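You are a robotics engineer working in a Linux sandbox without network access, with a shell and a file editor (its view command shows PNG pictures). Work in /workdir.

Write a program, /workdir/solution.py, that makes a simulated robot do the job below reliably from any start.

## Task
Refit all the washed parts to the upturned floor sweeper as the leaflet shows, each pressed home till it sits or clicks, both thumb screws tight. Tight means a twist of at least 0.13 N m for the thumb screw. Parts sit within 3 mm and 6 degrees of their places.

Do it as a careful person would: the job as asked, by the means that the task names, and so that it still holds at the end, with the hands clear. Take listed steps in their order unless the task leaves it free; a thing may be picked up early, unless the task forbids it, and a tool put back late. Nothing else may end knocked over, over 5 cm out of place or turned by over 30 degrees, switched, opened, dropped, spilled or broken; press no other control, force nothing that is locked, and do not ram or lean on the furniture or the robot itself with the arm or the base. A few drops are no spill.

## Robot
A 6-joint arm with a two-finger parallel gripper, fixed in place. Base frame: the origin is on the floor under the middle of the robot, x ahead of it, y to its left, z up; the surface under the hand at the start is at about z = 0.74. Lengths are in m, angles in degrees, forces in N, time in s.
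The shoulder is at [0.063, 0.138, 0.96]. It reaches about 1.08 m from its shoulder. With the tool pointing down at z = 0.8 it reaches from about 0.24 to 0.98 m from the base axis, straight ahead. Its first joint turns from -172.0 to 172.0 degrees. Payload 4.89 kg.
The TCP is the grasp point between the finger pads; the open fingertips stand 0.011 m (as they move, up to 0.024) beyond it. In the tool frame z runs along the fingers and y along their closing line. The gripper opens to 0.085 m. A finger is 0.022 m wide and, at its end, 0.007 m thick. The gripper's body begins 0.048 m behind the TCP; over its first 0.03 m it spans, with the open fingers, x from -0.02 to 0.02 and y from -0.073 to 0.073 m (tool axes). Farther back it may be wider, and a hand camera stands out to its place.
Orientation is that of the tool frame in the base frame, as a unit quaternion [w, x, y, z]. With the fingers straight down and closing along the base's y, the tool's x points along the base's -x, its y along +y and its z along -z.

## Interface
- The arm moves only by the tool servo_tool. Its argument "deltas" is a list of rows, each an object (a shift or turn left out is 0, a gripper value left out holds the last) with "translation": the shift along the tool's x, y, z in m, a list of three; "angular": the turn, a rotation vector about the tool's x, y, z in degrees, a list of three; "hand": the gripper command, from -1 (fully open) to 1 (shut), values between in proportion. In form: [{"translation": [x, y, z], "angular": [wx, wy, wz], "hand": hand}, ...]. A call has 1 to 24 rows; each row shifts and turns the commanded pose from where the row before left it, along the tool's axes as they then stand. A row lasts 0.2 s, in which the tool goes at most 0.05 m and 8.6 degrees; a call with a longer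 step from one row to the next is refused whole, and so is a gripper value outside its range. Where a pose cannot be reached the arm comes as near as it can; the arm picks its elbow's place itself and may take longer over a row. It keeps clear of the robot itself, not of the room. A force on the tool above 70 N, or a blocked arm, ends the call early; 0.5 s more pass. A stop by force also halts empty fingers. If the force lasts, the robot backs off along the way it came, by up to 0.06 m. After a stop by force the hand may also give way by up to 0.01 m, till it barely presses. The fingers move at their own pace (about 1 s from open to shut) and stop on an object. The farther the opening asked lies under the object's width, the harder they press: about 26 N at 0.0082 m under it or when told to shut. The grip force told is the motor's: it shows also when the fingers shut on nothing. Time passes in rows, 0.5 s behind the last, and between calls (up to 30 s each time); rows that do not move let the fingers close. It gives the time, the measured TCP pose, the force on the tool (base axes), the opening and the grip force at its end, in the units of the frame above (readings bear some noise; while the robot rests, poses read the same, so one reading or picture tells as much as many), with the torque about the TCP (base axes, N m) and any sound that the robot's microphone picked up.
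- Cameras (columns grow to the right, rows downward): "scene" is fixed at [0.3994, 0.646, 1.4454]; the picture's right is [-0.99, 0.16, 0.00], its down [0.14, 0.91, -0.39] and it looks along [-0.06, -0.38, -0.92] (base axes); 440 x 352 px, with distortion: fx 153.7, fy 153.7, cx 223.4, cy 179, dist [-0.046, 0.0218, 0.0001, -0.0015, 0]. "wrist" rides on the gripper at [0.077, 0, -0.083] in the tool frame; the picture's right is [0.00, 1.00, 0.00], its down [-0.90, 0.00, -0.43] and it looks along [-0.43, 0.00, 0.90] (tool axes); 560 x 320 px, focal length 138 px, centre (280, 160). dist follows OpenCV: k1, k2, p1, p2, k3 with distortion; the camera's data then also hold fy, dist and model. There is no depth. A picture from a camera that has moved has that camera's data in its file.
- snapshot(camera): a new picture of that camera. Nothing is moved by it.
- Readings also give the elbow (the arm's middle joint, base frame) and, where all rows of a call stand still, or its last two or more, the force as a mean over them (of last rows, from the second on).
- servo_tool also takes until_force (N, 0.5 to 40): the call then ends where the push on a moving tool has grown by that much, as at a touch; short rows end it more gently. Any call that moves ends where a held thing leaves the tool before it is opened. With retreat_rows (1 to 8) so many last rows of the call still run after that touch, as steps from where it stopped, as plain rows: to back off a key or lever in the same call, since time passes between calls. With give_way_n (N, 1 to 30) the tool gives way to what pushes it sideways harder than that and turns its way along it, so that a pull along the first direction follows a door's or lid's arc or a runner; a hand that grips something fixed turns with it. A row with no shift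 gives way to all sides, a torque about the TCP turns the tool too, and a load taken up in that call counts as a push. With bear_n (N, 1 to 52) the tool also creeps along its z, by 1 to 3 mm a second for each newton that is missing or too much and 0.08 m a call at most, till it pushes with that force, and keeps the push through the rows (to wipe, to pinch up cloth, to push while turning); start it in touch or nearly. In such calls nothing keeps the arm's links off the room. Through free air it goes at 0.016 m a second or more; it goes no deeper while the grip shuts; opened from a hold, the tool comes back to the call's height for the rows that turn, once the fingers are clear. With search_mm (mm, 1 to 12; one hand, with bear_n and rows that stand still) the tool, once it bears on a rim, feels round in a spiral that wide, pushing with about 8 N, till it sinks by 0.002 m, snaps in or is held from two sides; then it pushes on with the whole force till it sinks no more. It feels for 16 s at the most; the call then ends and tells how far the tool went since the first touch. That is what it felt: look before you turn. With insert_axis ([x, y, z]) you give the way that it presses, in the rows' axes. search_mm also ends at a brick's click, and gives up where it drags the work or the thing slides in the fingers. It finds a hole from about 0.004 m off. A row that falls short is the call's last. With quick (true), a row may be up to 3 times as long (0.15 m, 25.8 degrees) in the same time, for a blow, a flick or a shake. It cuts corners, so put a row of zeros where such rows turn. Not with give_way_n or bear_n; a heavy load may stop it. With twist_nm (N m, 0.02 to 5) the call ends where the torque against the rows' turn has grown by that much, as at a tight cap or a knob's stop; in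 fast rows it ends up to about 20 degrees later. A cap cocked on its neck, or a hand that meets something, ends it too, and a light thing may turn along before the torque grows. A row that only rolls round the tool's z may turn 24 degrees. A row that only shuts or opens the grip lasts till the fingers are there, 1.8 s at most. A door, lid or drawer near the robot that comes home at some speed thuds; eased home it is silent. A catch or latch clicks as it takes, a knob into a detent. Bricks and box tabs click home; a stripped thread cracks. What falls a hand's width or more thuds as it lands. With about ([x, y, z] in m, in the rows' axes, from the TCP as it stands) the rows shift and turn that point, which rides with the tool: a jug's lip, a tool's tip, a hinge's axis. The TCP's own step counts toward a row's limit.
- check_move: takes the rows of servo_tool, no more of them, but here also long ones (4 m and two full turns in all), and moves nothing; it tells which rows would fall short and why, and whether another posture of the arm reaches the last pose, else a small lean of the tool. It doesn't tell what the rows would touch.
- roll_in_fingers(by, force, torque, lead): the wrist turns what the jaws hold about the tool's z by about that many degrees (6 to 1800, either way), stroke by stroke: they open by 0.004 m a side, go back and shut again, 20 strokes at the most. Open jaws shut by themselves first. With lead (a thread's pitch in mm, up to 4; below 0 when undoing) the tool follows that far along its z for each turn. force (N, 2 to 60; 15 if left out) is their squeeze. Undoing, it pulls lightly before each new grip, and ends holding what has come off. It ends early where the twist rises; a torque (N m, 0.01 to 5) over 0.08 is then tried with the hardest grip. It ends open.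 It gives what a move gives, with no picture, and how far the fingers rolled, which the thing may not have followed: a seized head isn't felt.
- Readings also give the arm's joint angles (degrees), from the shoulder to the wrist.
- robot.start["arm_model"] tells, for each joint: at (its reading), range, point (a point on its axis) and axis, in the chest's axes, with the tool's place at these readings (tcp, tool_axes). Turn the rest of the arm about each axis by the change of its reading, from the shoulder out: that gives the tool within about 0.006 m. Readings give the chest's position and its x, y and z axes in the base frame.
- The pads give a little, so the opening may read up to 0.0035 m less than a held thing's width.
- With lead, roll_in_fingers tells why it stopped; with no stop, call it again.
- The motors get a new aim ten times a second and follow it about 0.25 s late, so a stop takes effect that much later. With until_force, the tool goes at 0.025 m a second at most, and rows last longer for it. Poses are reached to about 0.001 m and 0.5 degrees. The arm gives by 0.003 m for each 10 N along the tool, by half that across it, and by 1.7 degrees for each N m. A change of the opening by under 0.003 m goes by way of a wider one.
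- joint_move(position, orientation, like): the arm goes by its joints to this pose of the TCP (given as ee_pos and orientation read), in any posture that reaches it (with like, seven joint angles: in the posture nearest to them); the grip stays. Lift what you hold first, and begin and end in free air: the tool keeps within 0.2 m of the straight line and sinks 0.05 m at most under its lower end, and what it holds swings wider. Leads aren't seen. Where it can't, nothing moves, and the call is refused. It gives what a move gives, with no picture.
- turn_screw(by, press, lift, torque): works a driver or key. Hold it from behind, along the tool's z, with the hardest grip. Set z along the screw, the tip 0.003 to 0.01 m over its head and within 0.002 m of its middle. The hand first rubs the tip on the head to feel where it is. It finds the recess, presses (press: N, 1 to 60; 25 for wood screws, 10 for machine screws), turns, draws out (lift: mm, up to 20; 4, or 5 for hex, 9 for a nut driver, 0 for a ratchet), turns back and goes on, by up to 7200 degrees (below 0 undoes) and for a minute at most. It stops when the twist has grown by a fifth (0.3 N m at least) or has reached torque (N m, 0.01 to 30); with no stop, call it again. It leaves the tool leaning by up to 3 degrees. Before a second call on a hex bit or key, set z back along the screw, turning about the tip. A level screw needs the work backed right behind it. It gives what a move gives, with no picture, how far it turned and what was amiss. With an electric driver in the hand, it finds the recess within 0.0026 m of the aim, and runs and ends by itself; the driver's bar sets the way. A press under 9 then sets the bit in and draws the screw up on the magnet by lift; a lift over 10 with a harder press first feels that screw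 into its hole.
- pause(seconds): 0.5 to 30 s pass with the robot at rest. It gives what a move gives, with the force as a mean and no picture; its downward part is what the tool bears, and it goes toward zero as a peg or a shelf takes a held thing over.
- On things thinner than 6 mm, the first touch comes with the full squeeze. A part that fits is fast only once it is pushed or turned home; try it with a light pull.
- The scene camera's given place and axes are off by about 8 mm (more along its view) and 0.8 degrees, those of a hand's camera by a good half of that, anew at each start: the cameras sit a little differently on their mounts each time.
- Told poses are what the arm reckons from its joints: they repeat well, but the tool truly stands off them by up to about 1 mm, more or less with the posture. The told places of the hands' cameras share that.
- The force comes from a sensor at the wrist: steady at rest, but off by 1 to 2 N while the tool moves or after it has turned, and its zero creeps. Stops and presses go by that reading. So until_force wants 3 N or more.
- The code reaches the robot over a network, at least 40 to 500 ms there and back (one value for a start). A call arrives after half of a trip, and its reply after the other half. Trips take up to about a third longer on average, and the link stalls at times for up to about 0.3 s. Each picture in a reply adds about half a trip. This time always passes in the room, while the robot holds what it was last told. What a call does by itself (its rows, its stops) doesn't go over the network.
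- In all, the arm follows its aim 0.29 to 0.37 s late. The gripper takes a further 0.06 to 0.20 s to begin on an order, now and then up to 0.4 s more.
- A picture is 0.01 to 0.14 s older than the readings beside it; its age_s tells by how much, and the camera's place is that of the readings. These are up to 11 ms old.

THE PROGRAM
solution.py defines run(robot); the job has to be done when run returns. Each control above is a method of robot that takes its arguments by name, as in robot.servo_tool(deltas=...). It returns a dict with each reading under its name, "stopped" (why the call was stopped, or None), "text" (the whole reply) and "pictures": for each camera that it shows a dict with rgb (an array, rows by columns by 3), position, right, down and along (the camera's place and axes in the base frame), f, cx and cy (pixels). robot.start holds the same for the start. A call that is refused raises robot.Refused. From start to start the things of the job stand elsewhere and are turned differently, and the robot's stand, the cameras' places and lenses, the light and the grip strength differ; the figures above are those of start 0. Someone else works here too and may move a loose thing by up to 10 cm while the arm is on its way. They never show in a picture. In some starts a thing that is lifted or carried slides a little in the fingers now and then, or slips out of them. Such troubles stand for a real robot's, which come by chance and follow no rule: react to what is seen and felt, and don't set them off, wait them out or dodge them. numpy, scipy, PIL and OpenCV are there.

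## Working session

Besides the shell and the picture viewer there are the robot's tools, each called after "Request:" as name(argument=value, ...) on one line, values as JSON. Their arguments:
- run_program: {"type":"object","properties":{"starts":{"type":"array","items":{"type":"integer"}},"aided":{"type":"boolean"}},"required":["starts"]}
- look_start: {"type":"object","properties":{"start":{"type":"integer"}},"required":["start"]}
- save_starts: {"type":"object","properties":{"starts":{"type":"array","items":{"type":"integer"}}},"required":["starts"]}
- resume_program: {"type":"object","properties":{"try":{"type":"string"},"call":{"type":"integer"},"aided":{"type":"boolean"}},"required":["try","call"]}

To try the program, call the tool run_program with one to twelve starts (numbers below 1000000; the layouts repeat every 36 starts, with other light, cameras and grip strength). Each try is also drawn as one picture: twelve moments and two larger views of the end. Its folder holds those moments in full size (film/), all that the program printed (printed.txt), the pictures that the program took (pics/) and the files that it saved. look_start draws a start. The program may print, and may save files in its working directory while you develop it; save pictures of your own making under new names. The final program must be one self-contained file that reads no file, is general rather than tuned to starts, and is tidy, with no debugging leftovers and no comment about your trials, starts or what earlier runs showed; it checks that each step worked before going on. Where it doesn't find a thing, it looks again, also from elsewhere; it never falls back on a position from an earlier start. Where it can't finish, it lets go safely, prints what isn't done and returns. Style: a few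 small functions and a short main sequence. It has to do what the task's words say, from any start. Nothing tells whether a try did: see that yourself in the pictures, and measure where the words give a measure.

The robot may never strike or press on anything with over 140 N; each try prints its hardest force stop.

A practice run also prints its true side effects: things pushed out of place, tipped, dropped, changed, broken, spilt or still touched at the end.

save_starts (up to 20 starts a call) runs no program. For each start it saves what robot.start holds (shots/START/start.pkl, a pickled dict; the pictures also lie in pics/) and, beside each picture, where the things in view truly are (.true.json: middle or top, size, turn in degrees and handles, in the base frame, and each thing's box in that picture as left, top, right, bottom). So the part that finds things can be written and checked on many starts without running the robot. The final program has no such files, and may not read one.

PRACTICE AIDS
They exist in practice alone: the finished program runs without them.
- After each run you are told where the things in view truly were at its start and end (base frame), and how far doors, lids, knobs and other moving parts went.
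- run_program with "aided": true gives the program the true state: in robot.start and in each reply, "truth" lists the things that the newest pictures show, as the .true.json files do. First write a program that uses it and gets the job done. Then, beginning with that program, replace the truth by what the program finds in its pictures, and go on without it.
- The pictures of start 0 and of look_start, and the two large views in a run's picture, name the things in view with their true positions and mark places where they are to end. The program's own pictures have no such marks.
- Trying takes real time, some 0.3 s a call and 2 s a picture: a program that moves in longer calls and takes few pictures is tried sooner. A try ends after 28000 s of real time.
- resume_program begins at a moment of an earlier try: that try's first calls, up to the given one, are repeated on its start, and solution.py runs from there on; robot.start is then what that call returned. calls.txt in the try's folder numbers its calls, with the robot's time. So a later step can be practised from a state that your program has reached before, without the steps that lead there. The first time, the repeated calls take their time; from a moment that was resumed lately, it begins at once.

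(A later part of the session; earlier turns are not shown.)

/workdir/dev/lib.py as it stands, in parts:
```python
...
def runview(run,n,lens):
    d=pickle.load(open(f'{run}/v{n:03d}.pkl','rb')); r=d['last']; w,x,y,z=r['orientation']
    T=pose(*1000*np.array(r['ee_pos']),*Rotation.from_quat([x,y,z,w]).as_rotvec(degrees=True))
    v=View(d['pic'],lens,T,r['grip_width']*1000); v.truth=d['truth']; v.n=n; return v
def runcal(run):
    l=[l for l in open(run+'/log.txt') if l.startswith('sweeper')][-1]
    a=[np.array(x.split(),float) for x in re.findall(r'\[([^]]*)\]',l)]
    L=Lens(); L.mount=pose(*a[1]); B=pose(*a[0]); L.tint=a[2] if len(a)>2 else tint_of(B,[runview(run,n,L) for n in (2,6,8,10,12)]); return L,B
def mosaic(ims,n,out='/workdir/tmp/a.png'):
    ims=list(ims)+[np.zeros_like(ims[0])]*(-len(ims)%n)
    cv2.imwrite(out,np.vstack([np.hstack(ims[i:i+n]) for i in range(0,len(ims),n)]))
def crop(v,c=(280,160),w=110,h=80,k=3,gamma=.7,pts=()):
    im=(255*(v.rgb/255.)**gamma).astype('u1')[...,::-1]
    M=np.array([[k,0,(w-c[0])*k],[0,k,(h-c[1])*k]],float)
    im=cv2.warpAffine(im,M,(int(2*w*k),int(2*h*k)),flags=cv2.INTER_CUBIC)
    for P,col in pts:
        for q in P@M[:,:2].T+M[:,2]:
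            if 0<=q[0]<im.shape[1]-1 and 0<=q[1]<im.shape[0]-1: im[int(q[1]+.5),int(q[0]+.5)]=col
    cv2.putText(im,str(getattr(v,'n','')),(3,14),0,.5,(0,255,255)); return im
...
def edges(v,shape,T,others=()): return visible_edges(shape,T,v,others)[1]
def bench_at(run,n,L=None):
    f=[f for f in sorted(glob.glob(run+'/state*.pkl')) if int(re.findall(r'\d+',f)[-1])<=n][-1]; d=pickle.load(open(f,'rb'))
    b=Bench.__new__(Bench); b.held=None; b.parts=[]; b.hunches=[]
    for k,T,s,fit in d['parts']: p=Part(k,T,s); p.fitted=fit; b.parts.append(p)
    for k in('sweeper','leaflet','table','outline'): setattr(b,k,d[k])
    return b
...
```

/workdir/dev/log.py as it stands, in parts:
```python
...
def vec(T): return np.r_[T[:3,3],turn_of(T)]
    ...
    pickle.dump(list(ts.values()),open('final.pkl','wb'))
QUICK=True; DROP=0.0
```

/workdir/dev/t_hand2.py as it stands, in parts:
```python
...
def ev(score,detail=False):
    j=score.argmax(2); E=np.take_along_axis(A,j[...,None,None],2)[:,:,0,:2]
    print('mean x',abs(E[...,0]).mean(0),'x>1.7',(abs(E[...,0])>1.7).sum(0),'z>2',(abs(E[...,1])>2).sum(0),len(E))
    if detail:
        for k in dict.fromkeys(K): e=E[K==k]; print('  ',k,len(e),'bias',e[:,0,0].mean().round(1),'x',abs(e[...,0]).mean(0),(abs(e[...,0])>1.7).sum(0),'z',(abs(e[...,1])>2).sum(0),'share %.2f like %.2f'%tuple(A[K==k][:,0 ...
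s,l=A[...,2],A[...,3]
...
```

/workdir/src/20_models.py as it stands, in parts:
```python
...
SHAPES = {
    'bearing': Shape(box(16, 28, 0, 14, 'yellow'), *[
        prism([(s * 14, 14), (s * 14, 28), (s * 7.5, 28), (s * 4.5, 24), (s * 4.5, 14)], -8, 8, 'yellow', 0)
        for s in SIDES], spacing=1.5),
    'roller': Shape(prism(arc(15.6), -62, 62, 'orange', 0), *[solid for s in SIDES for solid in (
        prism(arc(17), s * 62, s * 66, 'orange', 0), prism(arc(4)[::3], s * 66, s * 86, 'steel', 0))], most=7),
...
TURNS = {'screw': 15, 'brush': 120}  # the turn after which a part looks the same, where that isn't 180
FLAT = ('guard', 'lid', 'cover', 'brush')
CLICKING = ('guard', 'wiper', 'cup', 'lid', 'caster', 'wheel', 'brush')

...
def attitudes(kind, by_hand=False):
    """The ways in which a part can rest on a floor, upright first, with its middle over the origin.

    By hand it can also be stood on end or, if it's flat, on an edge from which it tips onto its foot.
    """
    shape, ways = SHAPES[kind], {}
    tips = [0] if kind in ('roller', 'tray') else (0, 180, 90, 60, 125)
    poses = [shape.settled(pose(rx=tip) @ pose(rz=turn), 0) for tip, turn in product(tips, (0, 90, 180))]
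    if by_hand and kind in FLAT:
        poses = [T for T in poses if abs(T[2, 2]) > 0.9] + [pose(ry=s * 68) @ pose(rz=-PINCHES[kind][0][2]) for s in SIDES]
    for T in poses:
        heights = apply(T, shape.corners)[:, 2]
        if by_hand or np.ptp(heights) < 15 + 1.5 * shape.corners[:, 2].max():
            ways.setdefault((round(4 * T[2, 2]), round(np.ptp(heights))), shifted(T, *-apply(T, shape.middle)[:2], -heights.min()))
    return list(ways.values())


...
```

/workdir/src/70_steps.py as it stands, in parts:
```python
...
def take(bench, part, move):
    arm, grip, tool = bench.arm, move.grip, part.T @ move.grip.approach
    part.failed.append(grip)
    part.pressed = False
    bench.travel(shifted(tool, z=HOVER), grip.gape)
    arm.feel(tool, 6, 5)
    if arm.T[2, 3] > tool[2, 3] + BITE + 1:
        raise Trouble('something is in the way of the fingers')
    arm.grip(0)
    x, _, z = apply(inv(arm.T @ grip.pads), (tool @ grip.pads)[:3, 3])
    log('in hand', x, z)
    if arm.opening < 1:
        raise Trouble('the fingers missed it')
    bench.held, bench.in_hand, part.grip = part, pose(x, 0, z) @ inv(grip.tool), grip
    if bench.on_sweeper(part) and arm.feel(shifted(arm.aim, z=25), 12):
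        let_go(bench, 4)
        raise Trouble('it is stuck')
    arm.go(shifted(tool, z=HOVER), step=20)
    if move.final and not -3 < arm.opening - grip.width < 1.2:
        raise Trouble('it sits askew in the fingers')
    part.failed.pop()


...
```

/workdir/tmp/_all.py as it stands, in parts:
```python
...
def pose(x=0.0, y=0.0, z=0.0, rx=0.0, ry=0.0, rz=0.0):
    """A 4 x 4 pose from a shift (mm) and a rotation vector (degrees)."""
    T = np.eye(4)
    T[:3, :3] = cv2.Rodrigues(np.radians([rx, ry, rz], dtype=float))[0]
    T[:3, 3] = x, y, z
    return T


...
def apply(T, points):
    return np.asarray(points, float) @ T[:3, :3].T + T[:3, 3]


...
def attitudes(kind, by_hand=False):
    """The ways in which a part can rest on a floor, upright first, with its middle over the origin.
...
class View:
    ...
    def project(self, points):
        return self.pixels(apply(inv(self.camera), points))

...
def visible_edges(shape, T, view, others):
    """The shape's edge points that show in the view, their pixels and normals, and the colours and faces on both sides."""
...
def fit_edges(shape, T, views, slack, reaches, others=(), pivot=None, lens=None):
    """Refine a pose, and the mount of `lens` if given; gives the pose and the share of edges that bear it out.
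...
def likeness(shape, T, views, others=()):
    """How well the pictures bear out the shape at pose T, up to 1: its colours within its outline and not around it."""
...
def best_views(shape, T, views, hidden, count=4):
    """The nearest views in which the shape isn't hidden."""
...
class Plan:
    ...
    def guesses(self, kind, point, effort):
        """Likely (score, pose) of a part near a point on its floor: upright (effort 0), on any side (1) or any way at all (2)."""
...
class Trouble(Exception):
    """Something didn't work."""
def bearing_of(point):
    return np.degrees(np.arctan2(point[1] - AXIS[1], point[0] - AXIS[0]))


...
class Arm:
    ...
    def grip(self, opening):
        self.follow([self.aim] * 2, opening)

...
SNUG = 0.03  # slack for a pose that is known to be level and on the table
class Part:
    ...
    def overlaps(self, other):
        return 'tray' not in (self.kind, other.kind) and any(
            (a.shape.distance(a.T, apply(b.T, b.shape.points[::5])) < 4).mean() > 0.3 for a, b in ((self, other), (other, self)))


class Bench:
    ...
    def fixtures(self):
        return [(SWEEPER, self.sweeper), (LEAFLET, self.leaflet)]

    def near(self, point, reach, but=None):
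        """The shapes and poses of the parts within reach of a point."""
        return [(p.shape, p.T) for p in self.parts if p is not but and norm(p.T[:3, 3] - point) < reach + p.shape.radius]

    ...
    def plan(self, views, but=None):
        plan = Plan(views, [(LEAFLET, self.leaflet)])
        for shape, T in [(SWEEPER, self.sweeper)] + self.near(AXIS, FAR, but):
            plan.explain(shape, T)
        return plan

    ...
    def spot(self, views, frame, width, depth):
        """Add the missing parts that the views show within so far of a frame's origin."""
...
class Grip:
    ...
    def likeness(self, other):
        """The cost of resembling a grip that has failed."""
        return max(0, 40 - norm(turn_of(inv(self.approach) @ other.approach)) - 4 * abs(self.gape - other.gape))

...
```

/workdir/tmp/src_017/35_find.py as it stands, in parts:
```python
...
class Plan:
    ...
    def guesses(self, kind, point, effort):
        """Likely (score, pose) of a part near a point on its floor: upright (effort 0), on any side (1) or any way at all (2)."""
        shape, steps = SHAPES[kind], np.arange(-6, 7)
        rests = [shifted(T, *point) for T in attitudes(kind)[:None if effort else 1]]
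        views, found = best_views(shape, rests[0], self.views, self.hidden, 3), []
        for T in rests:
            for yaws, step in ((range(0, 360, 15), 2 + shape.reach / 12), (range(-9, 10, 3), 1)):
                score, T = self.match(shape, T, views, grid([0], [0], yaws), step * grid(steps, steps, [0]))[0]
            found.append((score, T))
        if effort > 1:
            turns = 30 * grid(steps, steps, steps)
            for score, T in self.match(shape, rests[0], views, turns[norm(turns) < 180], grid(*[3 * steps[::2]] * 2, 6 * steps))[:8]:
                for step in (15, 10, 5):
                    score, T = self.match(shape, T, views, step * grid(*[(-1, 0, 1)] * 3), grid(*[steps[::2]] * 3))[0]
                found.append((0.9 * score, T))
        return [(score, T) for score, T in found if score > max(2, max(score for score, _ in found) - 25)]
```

View /workdir/tmp/a.png

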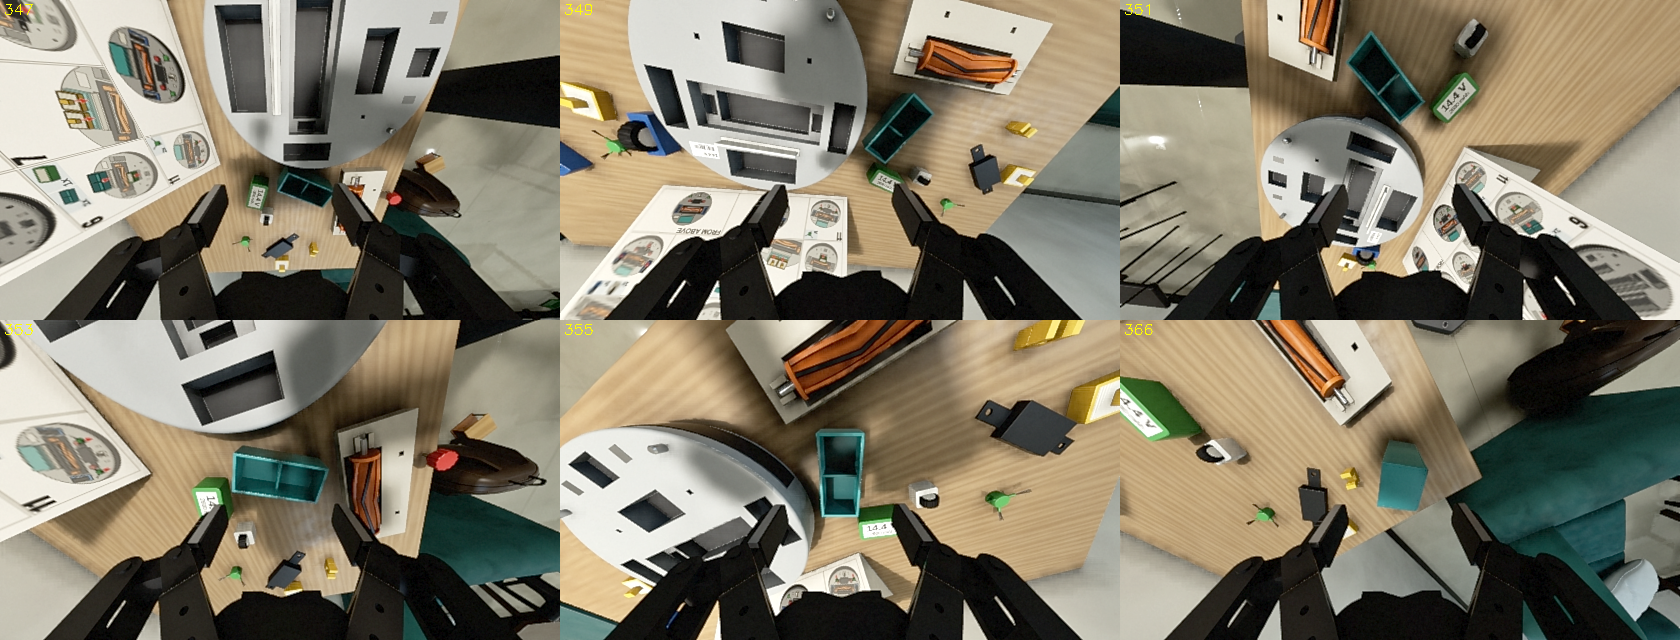

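```bash
cd /workdir && cat > dev/t_cup.py <<'P'
from dev.lib import *
run='runs/018_start6'; L,B=runcal(run); b=bench_at(run,340)
cup=[p for p in b.parts if p.kind=='cup'][0]; b.parts.remove(cup); sh=cup.shape
ims=[]
for ns,c,yaw in (((347,349,351),(364,586),17.4),((353,355),(364,586),17.4),((381,383),(92,691),0)):
    V=[runview(run,n,L) for n in ns]
    for A in attitudes('cup'):
      for y in (0,180):
        T=pose(*c,740,rz=yaw+y)@A
        others=b.fixtures()+b.near(T[:3,3],90)
        vs=best_views(sh,T,V,b.fixtures())
        P,share=fit_edges(sh,T,vs,(10,10,SNUG,SNUG,SNUG,15),(6,4,2,1.5),others)
        n=sum(len(visible_edges(sh,P,v,others)[0]) for v in vs)
        print(ns,[v.n for v in vs],A[2,2].round(1),y,'share %.2f'%share,'n',n,'hit',int(share*n),'like %.2f'%likeness(sh,P,vs,others))
        if A[2,2]>.9 and y==0: ims+=[crop(v,v.project(apply(P,sh.middle)),60,60,3,pts=[(edges(v,sh,P,others),(0,0,255))]) for v in vs]
    print([ (round(s),vec(T).round()) for s,T in b.plan(V).guesses('cup',np.array([*c,740.]),1)])
mosaic(ims,4)
P
./py dev/t_cup.py
```

```text
(347, 349, 351) [351, 349, 347] 1.0 0 share 0.53 n 933 hit 497 like 0.51
(347, 349, 351) [351, 349, 347] 1.0 180 share 0.53 n 933 hit 497 like 0.51
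(347, 349, 351) [351, 349, 347] -1.0 0 share 0.46 n 950 hit 433 like 0.58
(347, 349, 351) [351, 349, 347] -1.0 180 share 0.46 n 950 hit 433 like 0.58
(347, 349, 351) [351, 349, 347] 0.0 0 share 0.20 n 546 hit 109 like 0.28
(347, 349, 351) [351, 349, 347] 0.0 180 share 0.12 n 717 hit 85 like 0.24
[(59, array([362., 586., 740.,   0.,   0.,  18.])), (45, array([363., 588., 784., 177.,  33.,   0.]))]
(353, 355) [353, 355] 1.0 0 share 0.60 n 677 hit 405 like 0.72
(353, 355) [353, 355] 1.0 180 share 0.60 n 677 hit 405 like 0.72
(353, 355) [353, 355] -1.0 0 share 0.37 n 678 hit 250 like 0.61
(353, 355) [353, 355] -1.0 180 share 0.37 n 678 hit 250 like 0.61
(353, 355) [353, 355] 0.0 0 share 0.35 n 369 hit 128 like 0.65
(353, 355) [353, 355] 0.0 180 share 0.19 n 486 hit 92 like 0.67
[(187, array([357., 607., 765.,  89.,  14.,  14.]))]
(381, 383) [381, 383] 1.0 0 share 0.10 n 686 hit 71 like 0.70
(381, 383) [381, 383] 1.0 180 share 0.10 n 686 hit 71 like 0.70
(381, 383) [381, 383] -1.0 0 share 0.09 n 678 hit 61 like 0.38
(381, 383) [381, 383] -1.0 180 share 0.09 n 678 hit 61 like 0.38
(381, 383) [381, 383] 0.0 0 share 0.49 n 371 hit 181 like 0.83
(381, 383) [381, 383] 0.0 180 share 0.14 n 486 hit 66 like 0.39
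[(245, array([ 94., 666., 765.,   0., 127., 127.]))]
```

View /workdir/tmp/a.png

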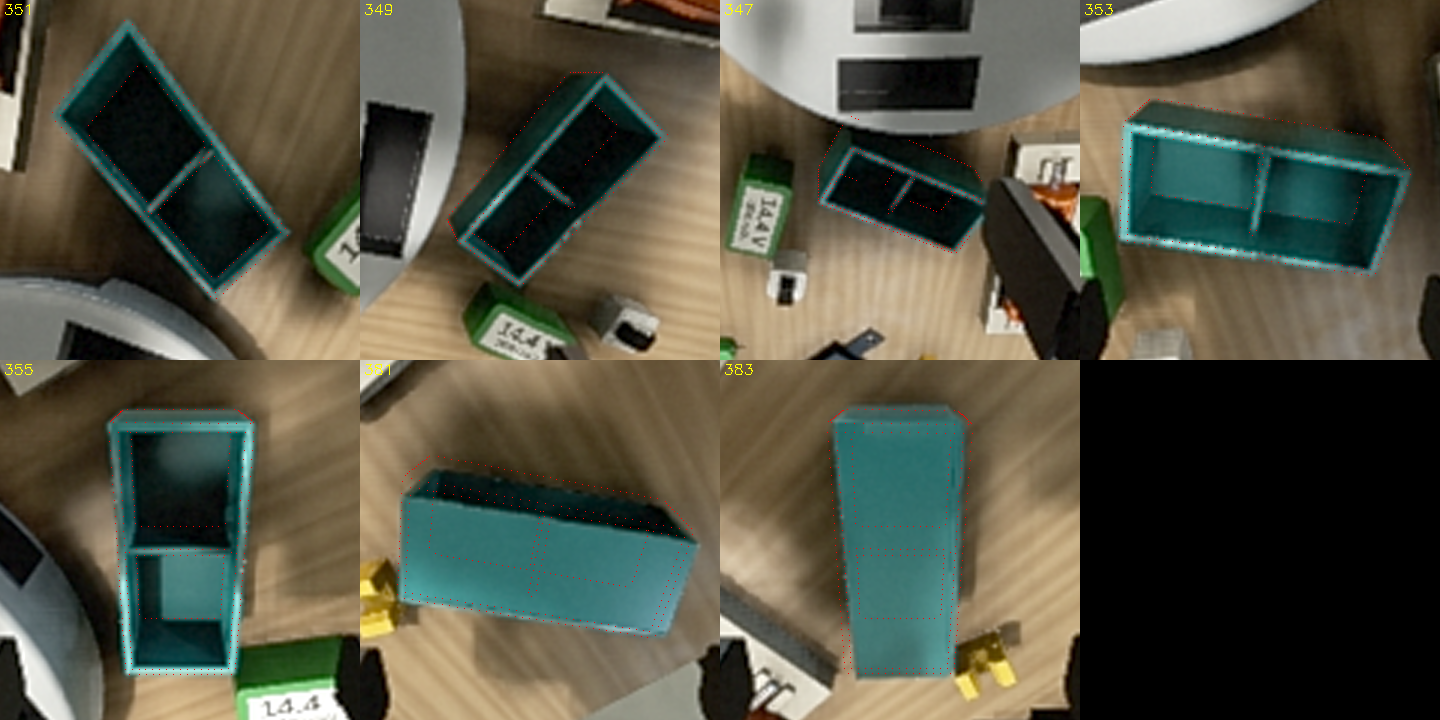

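```bash
cd /workdir && ./lg runs/018_start6 | awk '/^ #340/,/^ #352/' | cut -c1-140; cat > dev/t_cup2.py <<'P'
from dev.lib import *
run='runs/018_start6'; L,B=runcal(run); b=bench_at(run,340)
cup=[p for p in b.parts if p.kind=='cup'][0]; b.parts.remove(cup); sh=cup.shape
V=[runview(run,n,L) for n in (347,349,351)]
ck=b.check
def check(kind,T,views,but=None):
    p=ck(kind,T,views,but)
    if kind=='cup': print(kind,vec(T).round(),'->',vec(p.T).round(),round(p.score,2),round(p.doubt,2),[q.kind for q in b.parts if p.overlaps(q)])
    return p
b.check=check
pt=V[1].tool[:3,3]; over=pose(*pt,rz=bearing_of(pt))
os.environ['V']='1'
b.spot(V,over,260,260)
P
./py dev/t_cup2.py
```

```text
 #340 servo 2 p [110.6 685. 848.8] F [-2.4 1.2 -1.4] w 60.0 g 0.2 
 #341 servo 12 {until_force: 6} p [110.8 685.3 794.] F [-0.1 -0.1 0.4] w 60.0 g 0.0 
 #342 servo 2 p [110.8 685.2 794.2] F [0. -0.3 0.4] w 49.9 g 40.3 
in hand 0.08 0.32
 #343 servo 4 p [110.5 685. 848.8] F [0. 0.2 -1.] w 49.9 g 39.0 
 #344 servo 24 p [461.6 545.8 893.6] F [1. -1.2 1.4] w 0.0 g 32.9 STOP20: the held thing left the tool {heard: thud}
TROUBLE stopped in row 20: the held thing left the tool; the commanded pose is now the measured one
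 #345 servo 6 p [459.1 547.1 917.4] F [2. -1.2 0.3] w 0.0 g 32.5 
 #346 servo 24 p [479.4 544. 930.3] F [-0.7 0.6 -0.7] w 85.3 g 0.0 
 #347 snap t=691
 #348 servo 15 p [451.7 539.8 930.3] F [1.1 -0.1 0.1] w 85.3 g 0.0 
 #349 snap t=692
 #350 servo 15 p [448.2 567. 930.1] F [2.5 -1.9 1.] w 85.3 g 0.0 
 #351 snap t=694
recheck cup 0.01 [1.04 4.75 -0. -0. -0. 1.01] TRUE [-101.5 18.1 -40.] yaw 27.0 tilt 0 foot -62
found 1 cup 1.04 [363.87 585.98 784. 177.92 27.31 0.] TRUE [0.4 -0.9 22.] yaw -0.5 tilt 0 foot -62
===== cup [363.87 585.98 784. 177.92 27.31 0.]
 #352 servo 24 p [363.7 585.7 854.6] F [0.1 0.7 -0.3] w 85.3 g 0.1 
cup [363. 585. 740.   0.   0.  18.] -> [364. 586. 740.  -0.  -0.  17.] 1.05 -0.45 ['cover']
found 0 battery 1.43 [426.62 671.57 740.     0.    -0.   116.19] 
found 0 screw 1.11 [189.81 472.45 740.     0.     0.    19.42] 
found 0 roller 1.18 [235.   559.31 762.15  -0.     0.   134.83] 
cup [363. 585. 740.   0.   0.  18.] -> [364. 586. 740.  -0.  -0.  17.] 1.05 -0.45 ['cover']
cup [363. 585. 740.   0.   0.  18.] -> [364. 586. 740.  -0.  -0.  17.] 1.05 -0.45 ['cover']
cup [363. 585. 740.   0.   0.  18.] -> [364. 586. 740.  -0.  -0.  17.] 1.05 -0.45 ['cover']
cup [363. 587. 784. 178.  28.   0.] -> [364. 586. 784. 178.  27.   0.] 1.04 -0.08 []
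found 1 cup 1.04 [363.88 585.97 784.   177.91  27.32   0.  ] 
```

```bash
cd /workdir && cat > tmp/e.py <<'P'
from dev.sub import *
sub('35_find.py',"""        return [(score, T) for score, T in found if score > max(2, max(score for score, _ in found) - 25)]""",
"""        best = max(score for score, _ in found)
        return [(score, T) for n, (score, T) in enumerate(found) if score > 2 and (n == 0 or score > best - 25)]""")
sub('20_models.py',"""FLAT = ('guard', 'lid', 'cover', 'brush')
""","""FLAT = ('lid', 'cover', 'brush')
""")
sub('20_models.py',"""        if by_hand or np.ptp(heights) < 15 + 1.5 * shape.corners[:, 2].max():""",
"""        if np.ptp(heights) < (160 if by_hand else 15 + 1.5 * shape.corners[:, 2].max()):""")
sub('70_steps.py',"""    if move.final and not -3 < arm.opening - grip.width < 1.2:
        raise Trouble('it sits askew in the fingers')""","""    if arm.opening < 1:
        raise Trouble('it slipped out of the fingers')
    if move.final and not -3 < arm.opening - grip.width < 1.2:
        raise Trouble('it sits askew in the fingers')""")
P
./py tmp/e.py; ./py - <<'P'
from dev.lib import *
for k in SHAPES:
    if k!='tray': print(k,[(round(T[2,2],1),round(np.ptp(apply(T,SHAPES[k].corners)[:,2]))) for T in attitudes(k)],[(round(T[2,2],1),round(np.ptp(apply(T,SHAPES[k].corners)[:,2]))) for T in attitudes(k,True)])
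P
sed -i 's/^QUICK=True; DROP=0.0/QUICK=False; DROP=0.0/' dev/log.py; bash build.sh dev/log.py; cat dev/stat.py
```

```text
bearing [(np.float64(1.0), 28), (np.float64(-1.0), 28), (np.float64(0.0), 28), (np.float64(0.0), 16)] [(np.float64(1.0), 28), (np.float64(-1.0), 28), (np.float64(0.0), 28), (np.float64(0.0), 16)]
roller [(np.float64(1.0), 34)] [(np.float64(1.0), 34)]
guard [(np.float64(1.0), 26), (np.float64(-1.0), 26)] [(np.float64(1.0), 26), (np.float64(-1.0), 26), (np.float64(0.0), 72)]
wiper [(np.float64(1.0), 26), (np.float64(-1.0), 26), (np.float64(-0.2), 14)] [(np.float64(1.0), 26), (np.float64(-1.0), 26), (np.float64(-0.2), 14), (np.float64(-0.1), 118)]
cup [(np.float64(1.0), 44), (np.float64(-1.0), 44), (np.float64(0.0), 50)] [(np.float64(1.0), 44), (np.float64(-1.0), 44), (np.float64(0.0), 50), (np.float64(0.0), 110)]
battery [(np.float64(1.0), 37), (np.float64(-1.0), 37), (np.float64(0.0), 37), (np.float64(0.0), 68)] [(np.float64(1.0), 37), (np.float64(-1.0), 37), (np.float64(0.0), 37), (np.float64(0.0), 68)]
filter [(np.float64(1.0), 35), (np.float64(-1.0), 35), (np.float64(0.0), 42), (np.float64(0.0), 49), (np.float64(-0.6), 45), (np.float64(-0.8), 46)] [(np.float64(1.0), 35), (np.float64(-1.0), 35), (np.float64(0.0), 42), (np.float64(0.0), 49), (np.float64(-0.6), 45), (np.float64(-0.8), 46)]
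lid [(np.float64(1.0), 13), (np.float64(-1.0), 13)] [(np.float64(1.0), 13), (np.float64(-1.0), 13), (np.float64(0.4), 105)]
cover [(np.float64(1.0), 15), (np.float64(-1.0), 15)] [(np.float64(1.0), 15), (np.float64(-1.0), 15), (np.float64(0.4), 139)]
screw [(np.float64(1.0), 32), (np.float64(-1.0), 32), (np.float64(-0.0), 24), (np.float64(0.4), 26)] [(np.float64(1.0), 32), (np.float64(-1.0), 32), (np.float64(-0.0), 24), (np.float64(0.4), 26)]
caster [(np.float64(1.0), 42), (np.float64(-0.4), 37), (np.float64(0.0), 30)] [(np.float64(1.0), 42), (np.float64(-0.4), 37), (np.float64(0.0), 30)]
wheel [(np.float64(1.0), 58), (np.float64(-1.0), 62), (np.float64(0.0), 75), (np.float64(0.0), 31), (np.float64(-0.7), 76)] [(np.float64(1.0), 58), (np.float64(-1.0), 62), (np.float64(0.0), 75), (np.float64(0.0), 31), (np.float64(-0.7), 76)]
brush [(np.float64(1.0), 22), (np.float64(-1.0), 22)] [(np.float64(1.0), 22), (np.float64(-1.0), 22), (np.float64(0.4), 51)]
import re,glob,sys,numpy as np
from collections import defaultdict
P=defaultdict(list);S=defaultdict(list);TR=defaultdict(list)
for f in sorted(glob.glob(f'/workdir/runs/{sys.argv[1]}/log.txt')):
    k=None
    for l in open(f):
        if l.startswith('====='): k=l.split()[1]
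        if l.startswith('proud'): P[k].append('/'.join(f'{float(x):.1f}' for x in re.search(r'\[(.*?)\]',l)[1].split())+'*'*('snap' in l))
        if 'search_mm' in l: S[k].append(f.split('start')[1].split('/')[0]+':'+re.search(r"search_mm': ([\d.]+)",l)[1])
        if l.startswith('track'): TR[k].append(float(l.split()[1]))
for k in P: print(k,*P[k][:22],'| search',*S[k],f'| track {min(TR[k]):.2f} {np.median(TR[k]):.2f}')
print('screw search',*S['screw'])
```

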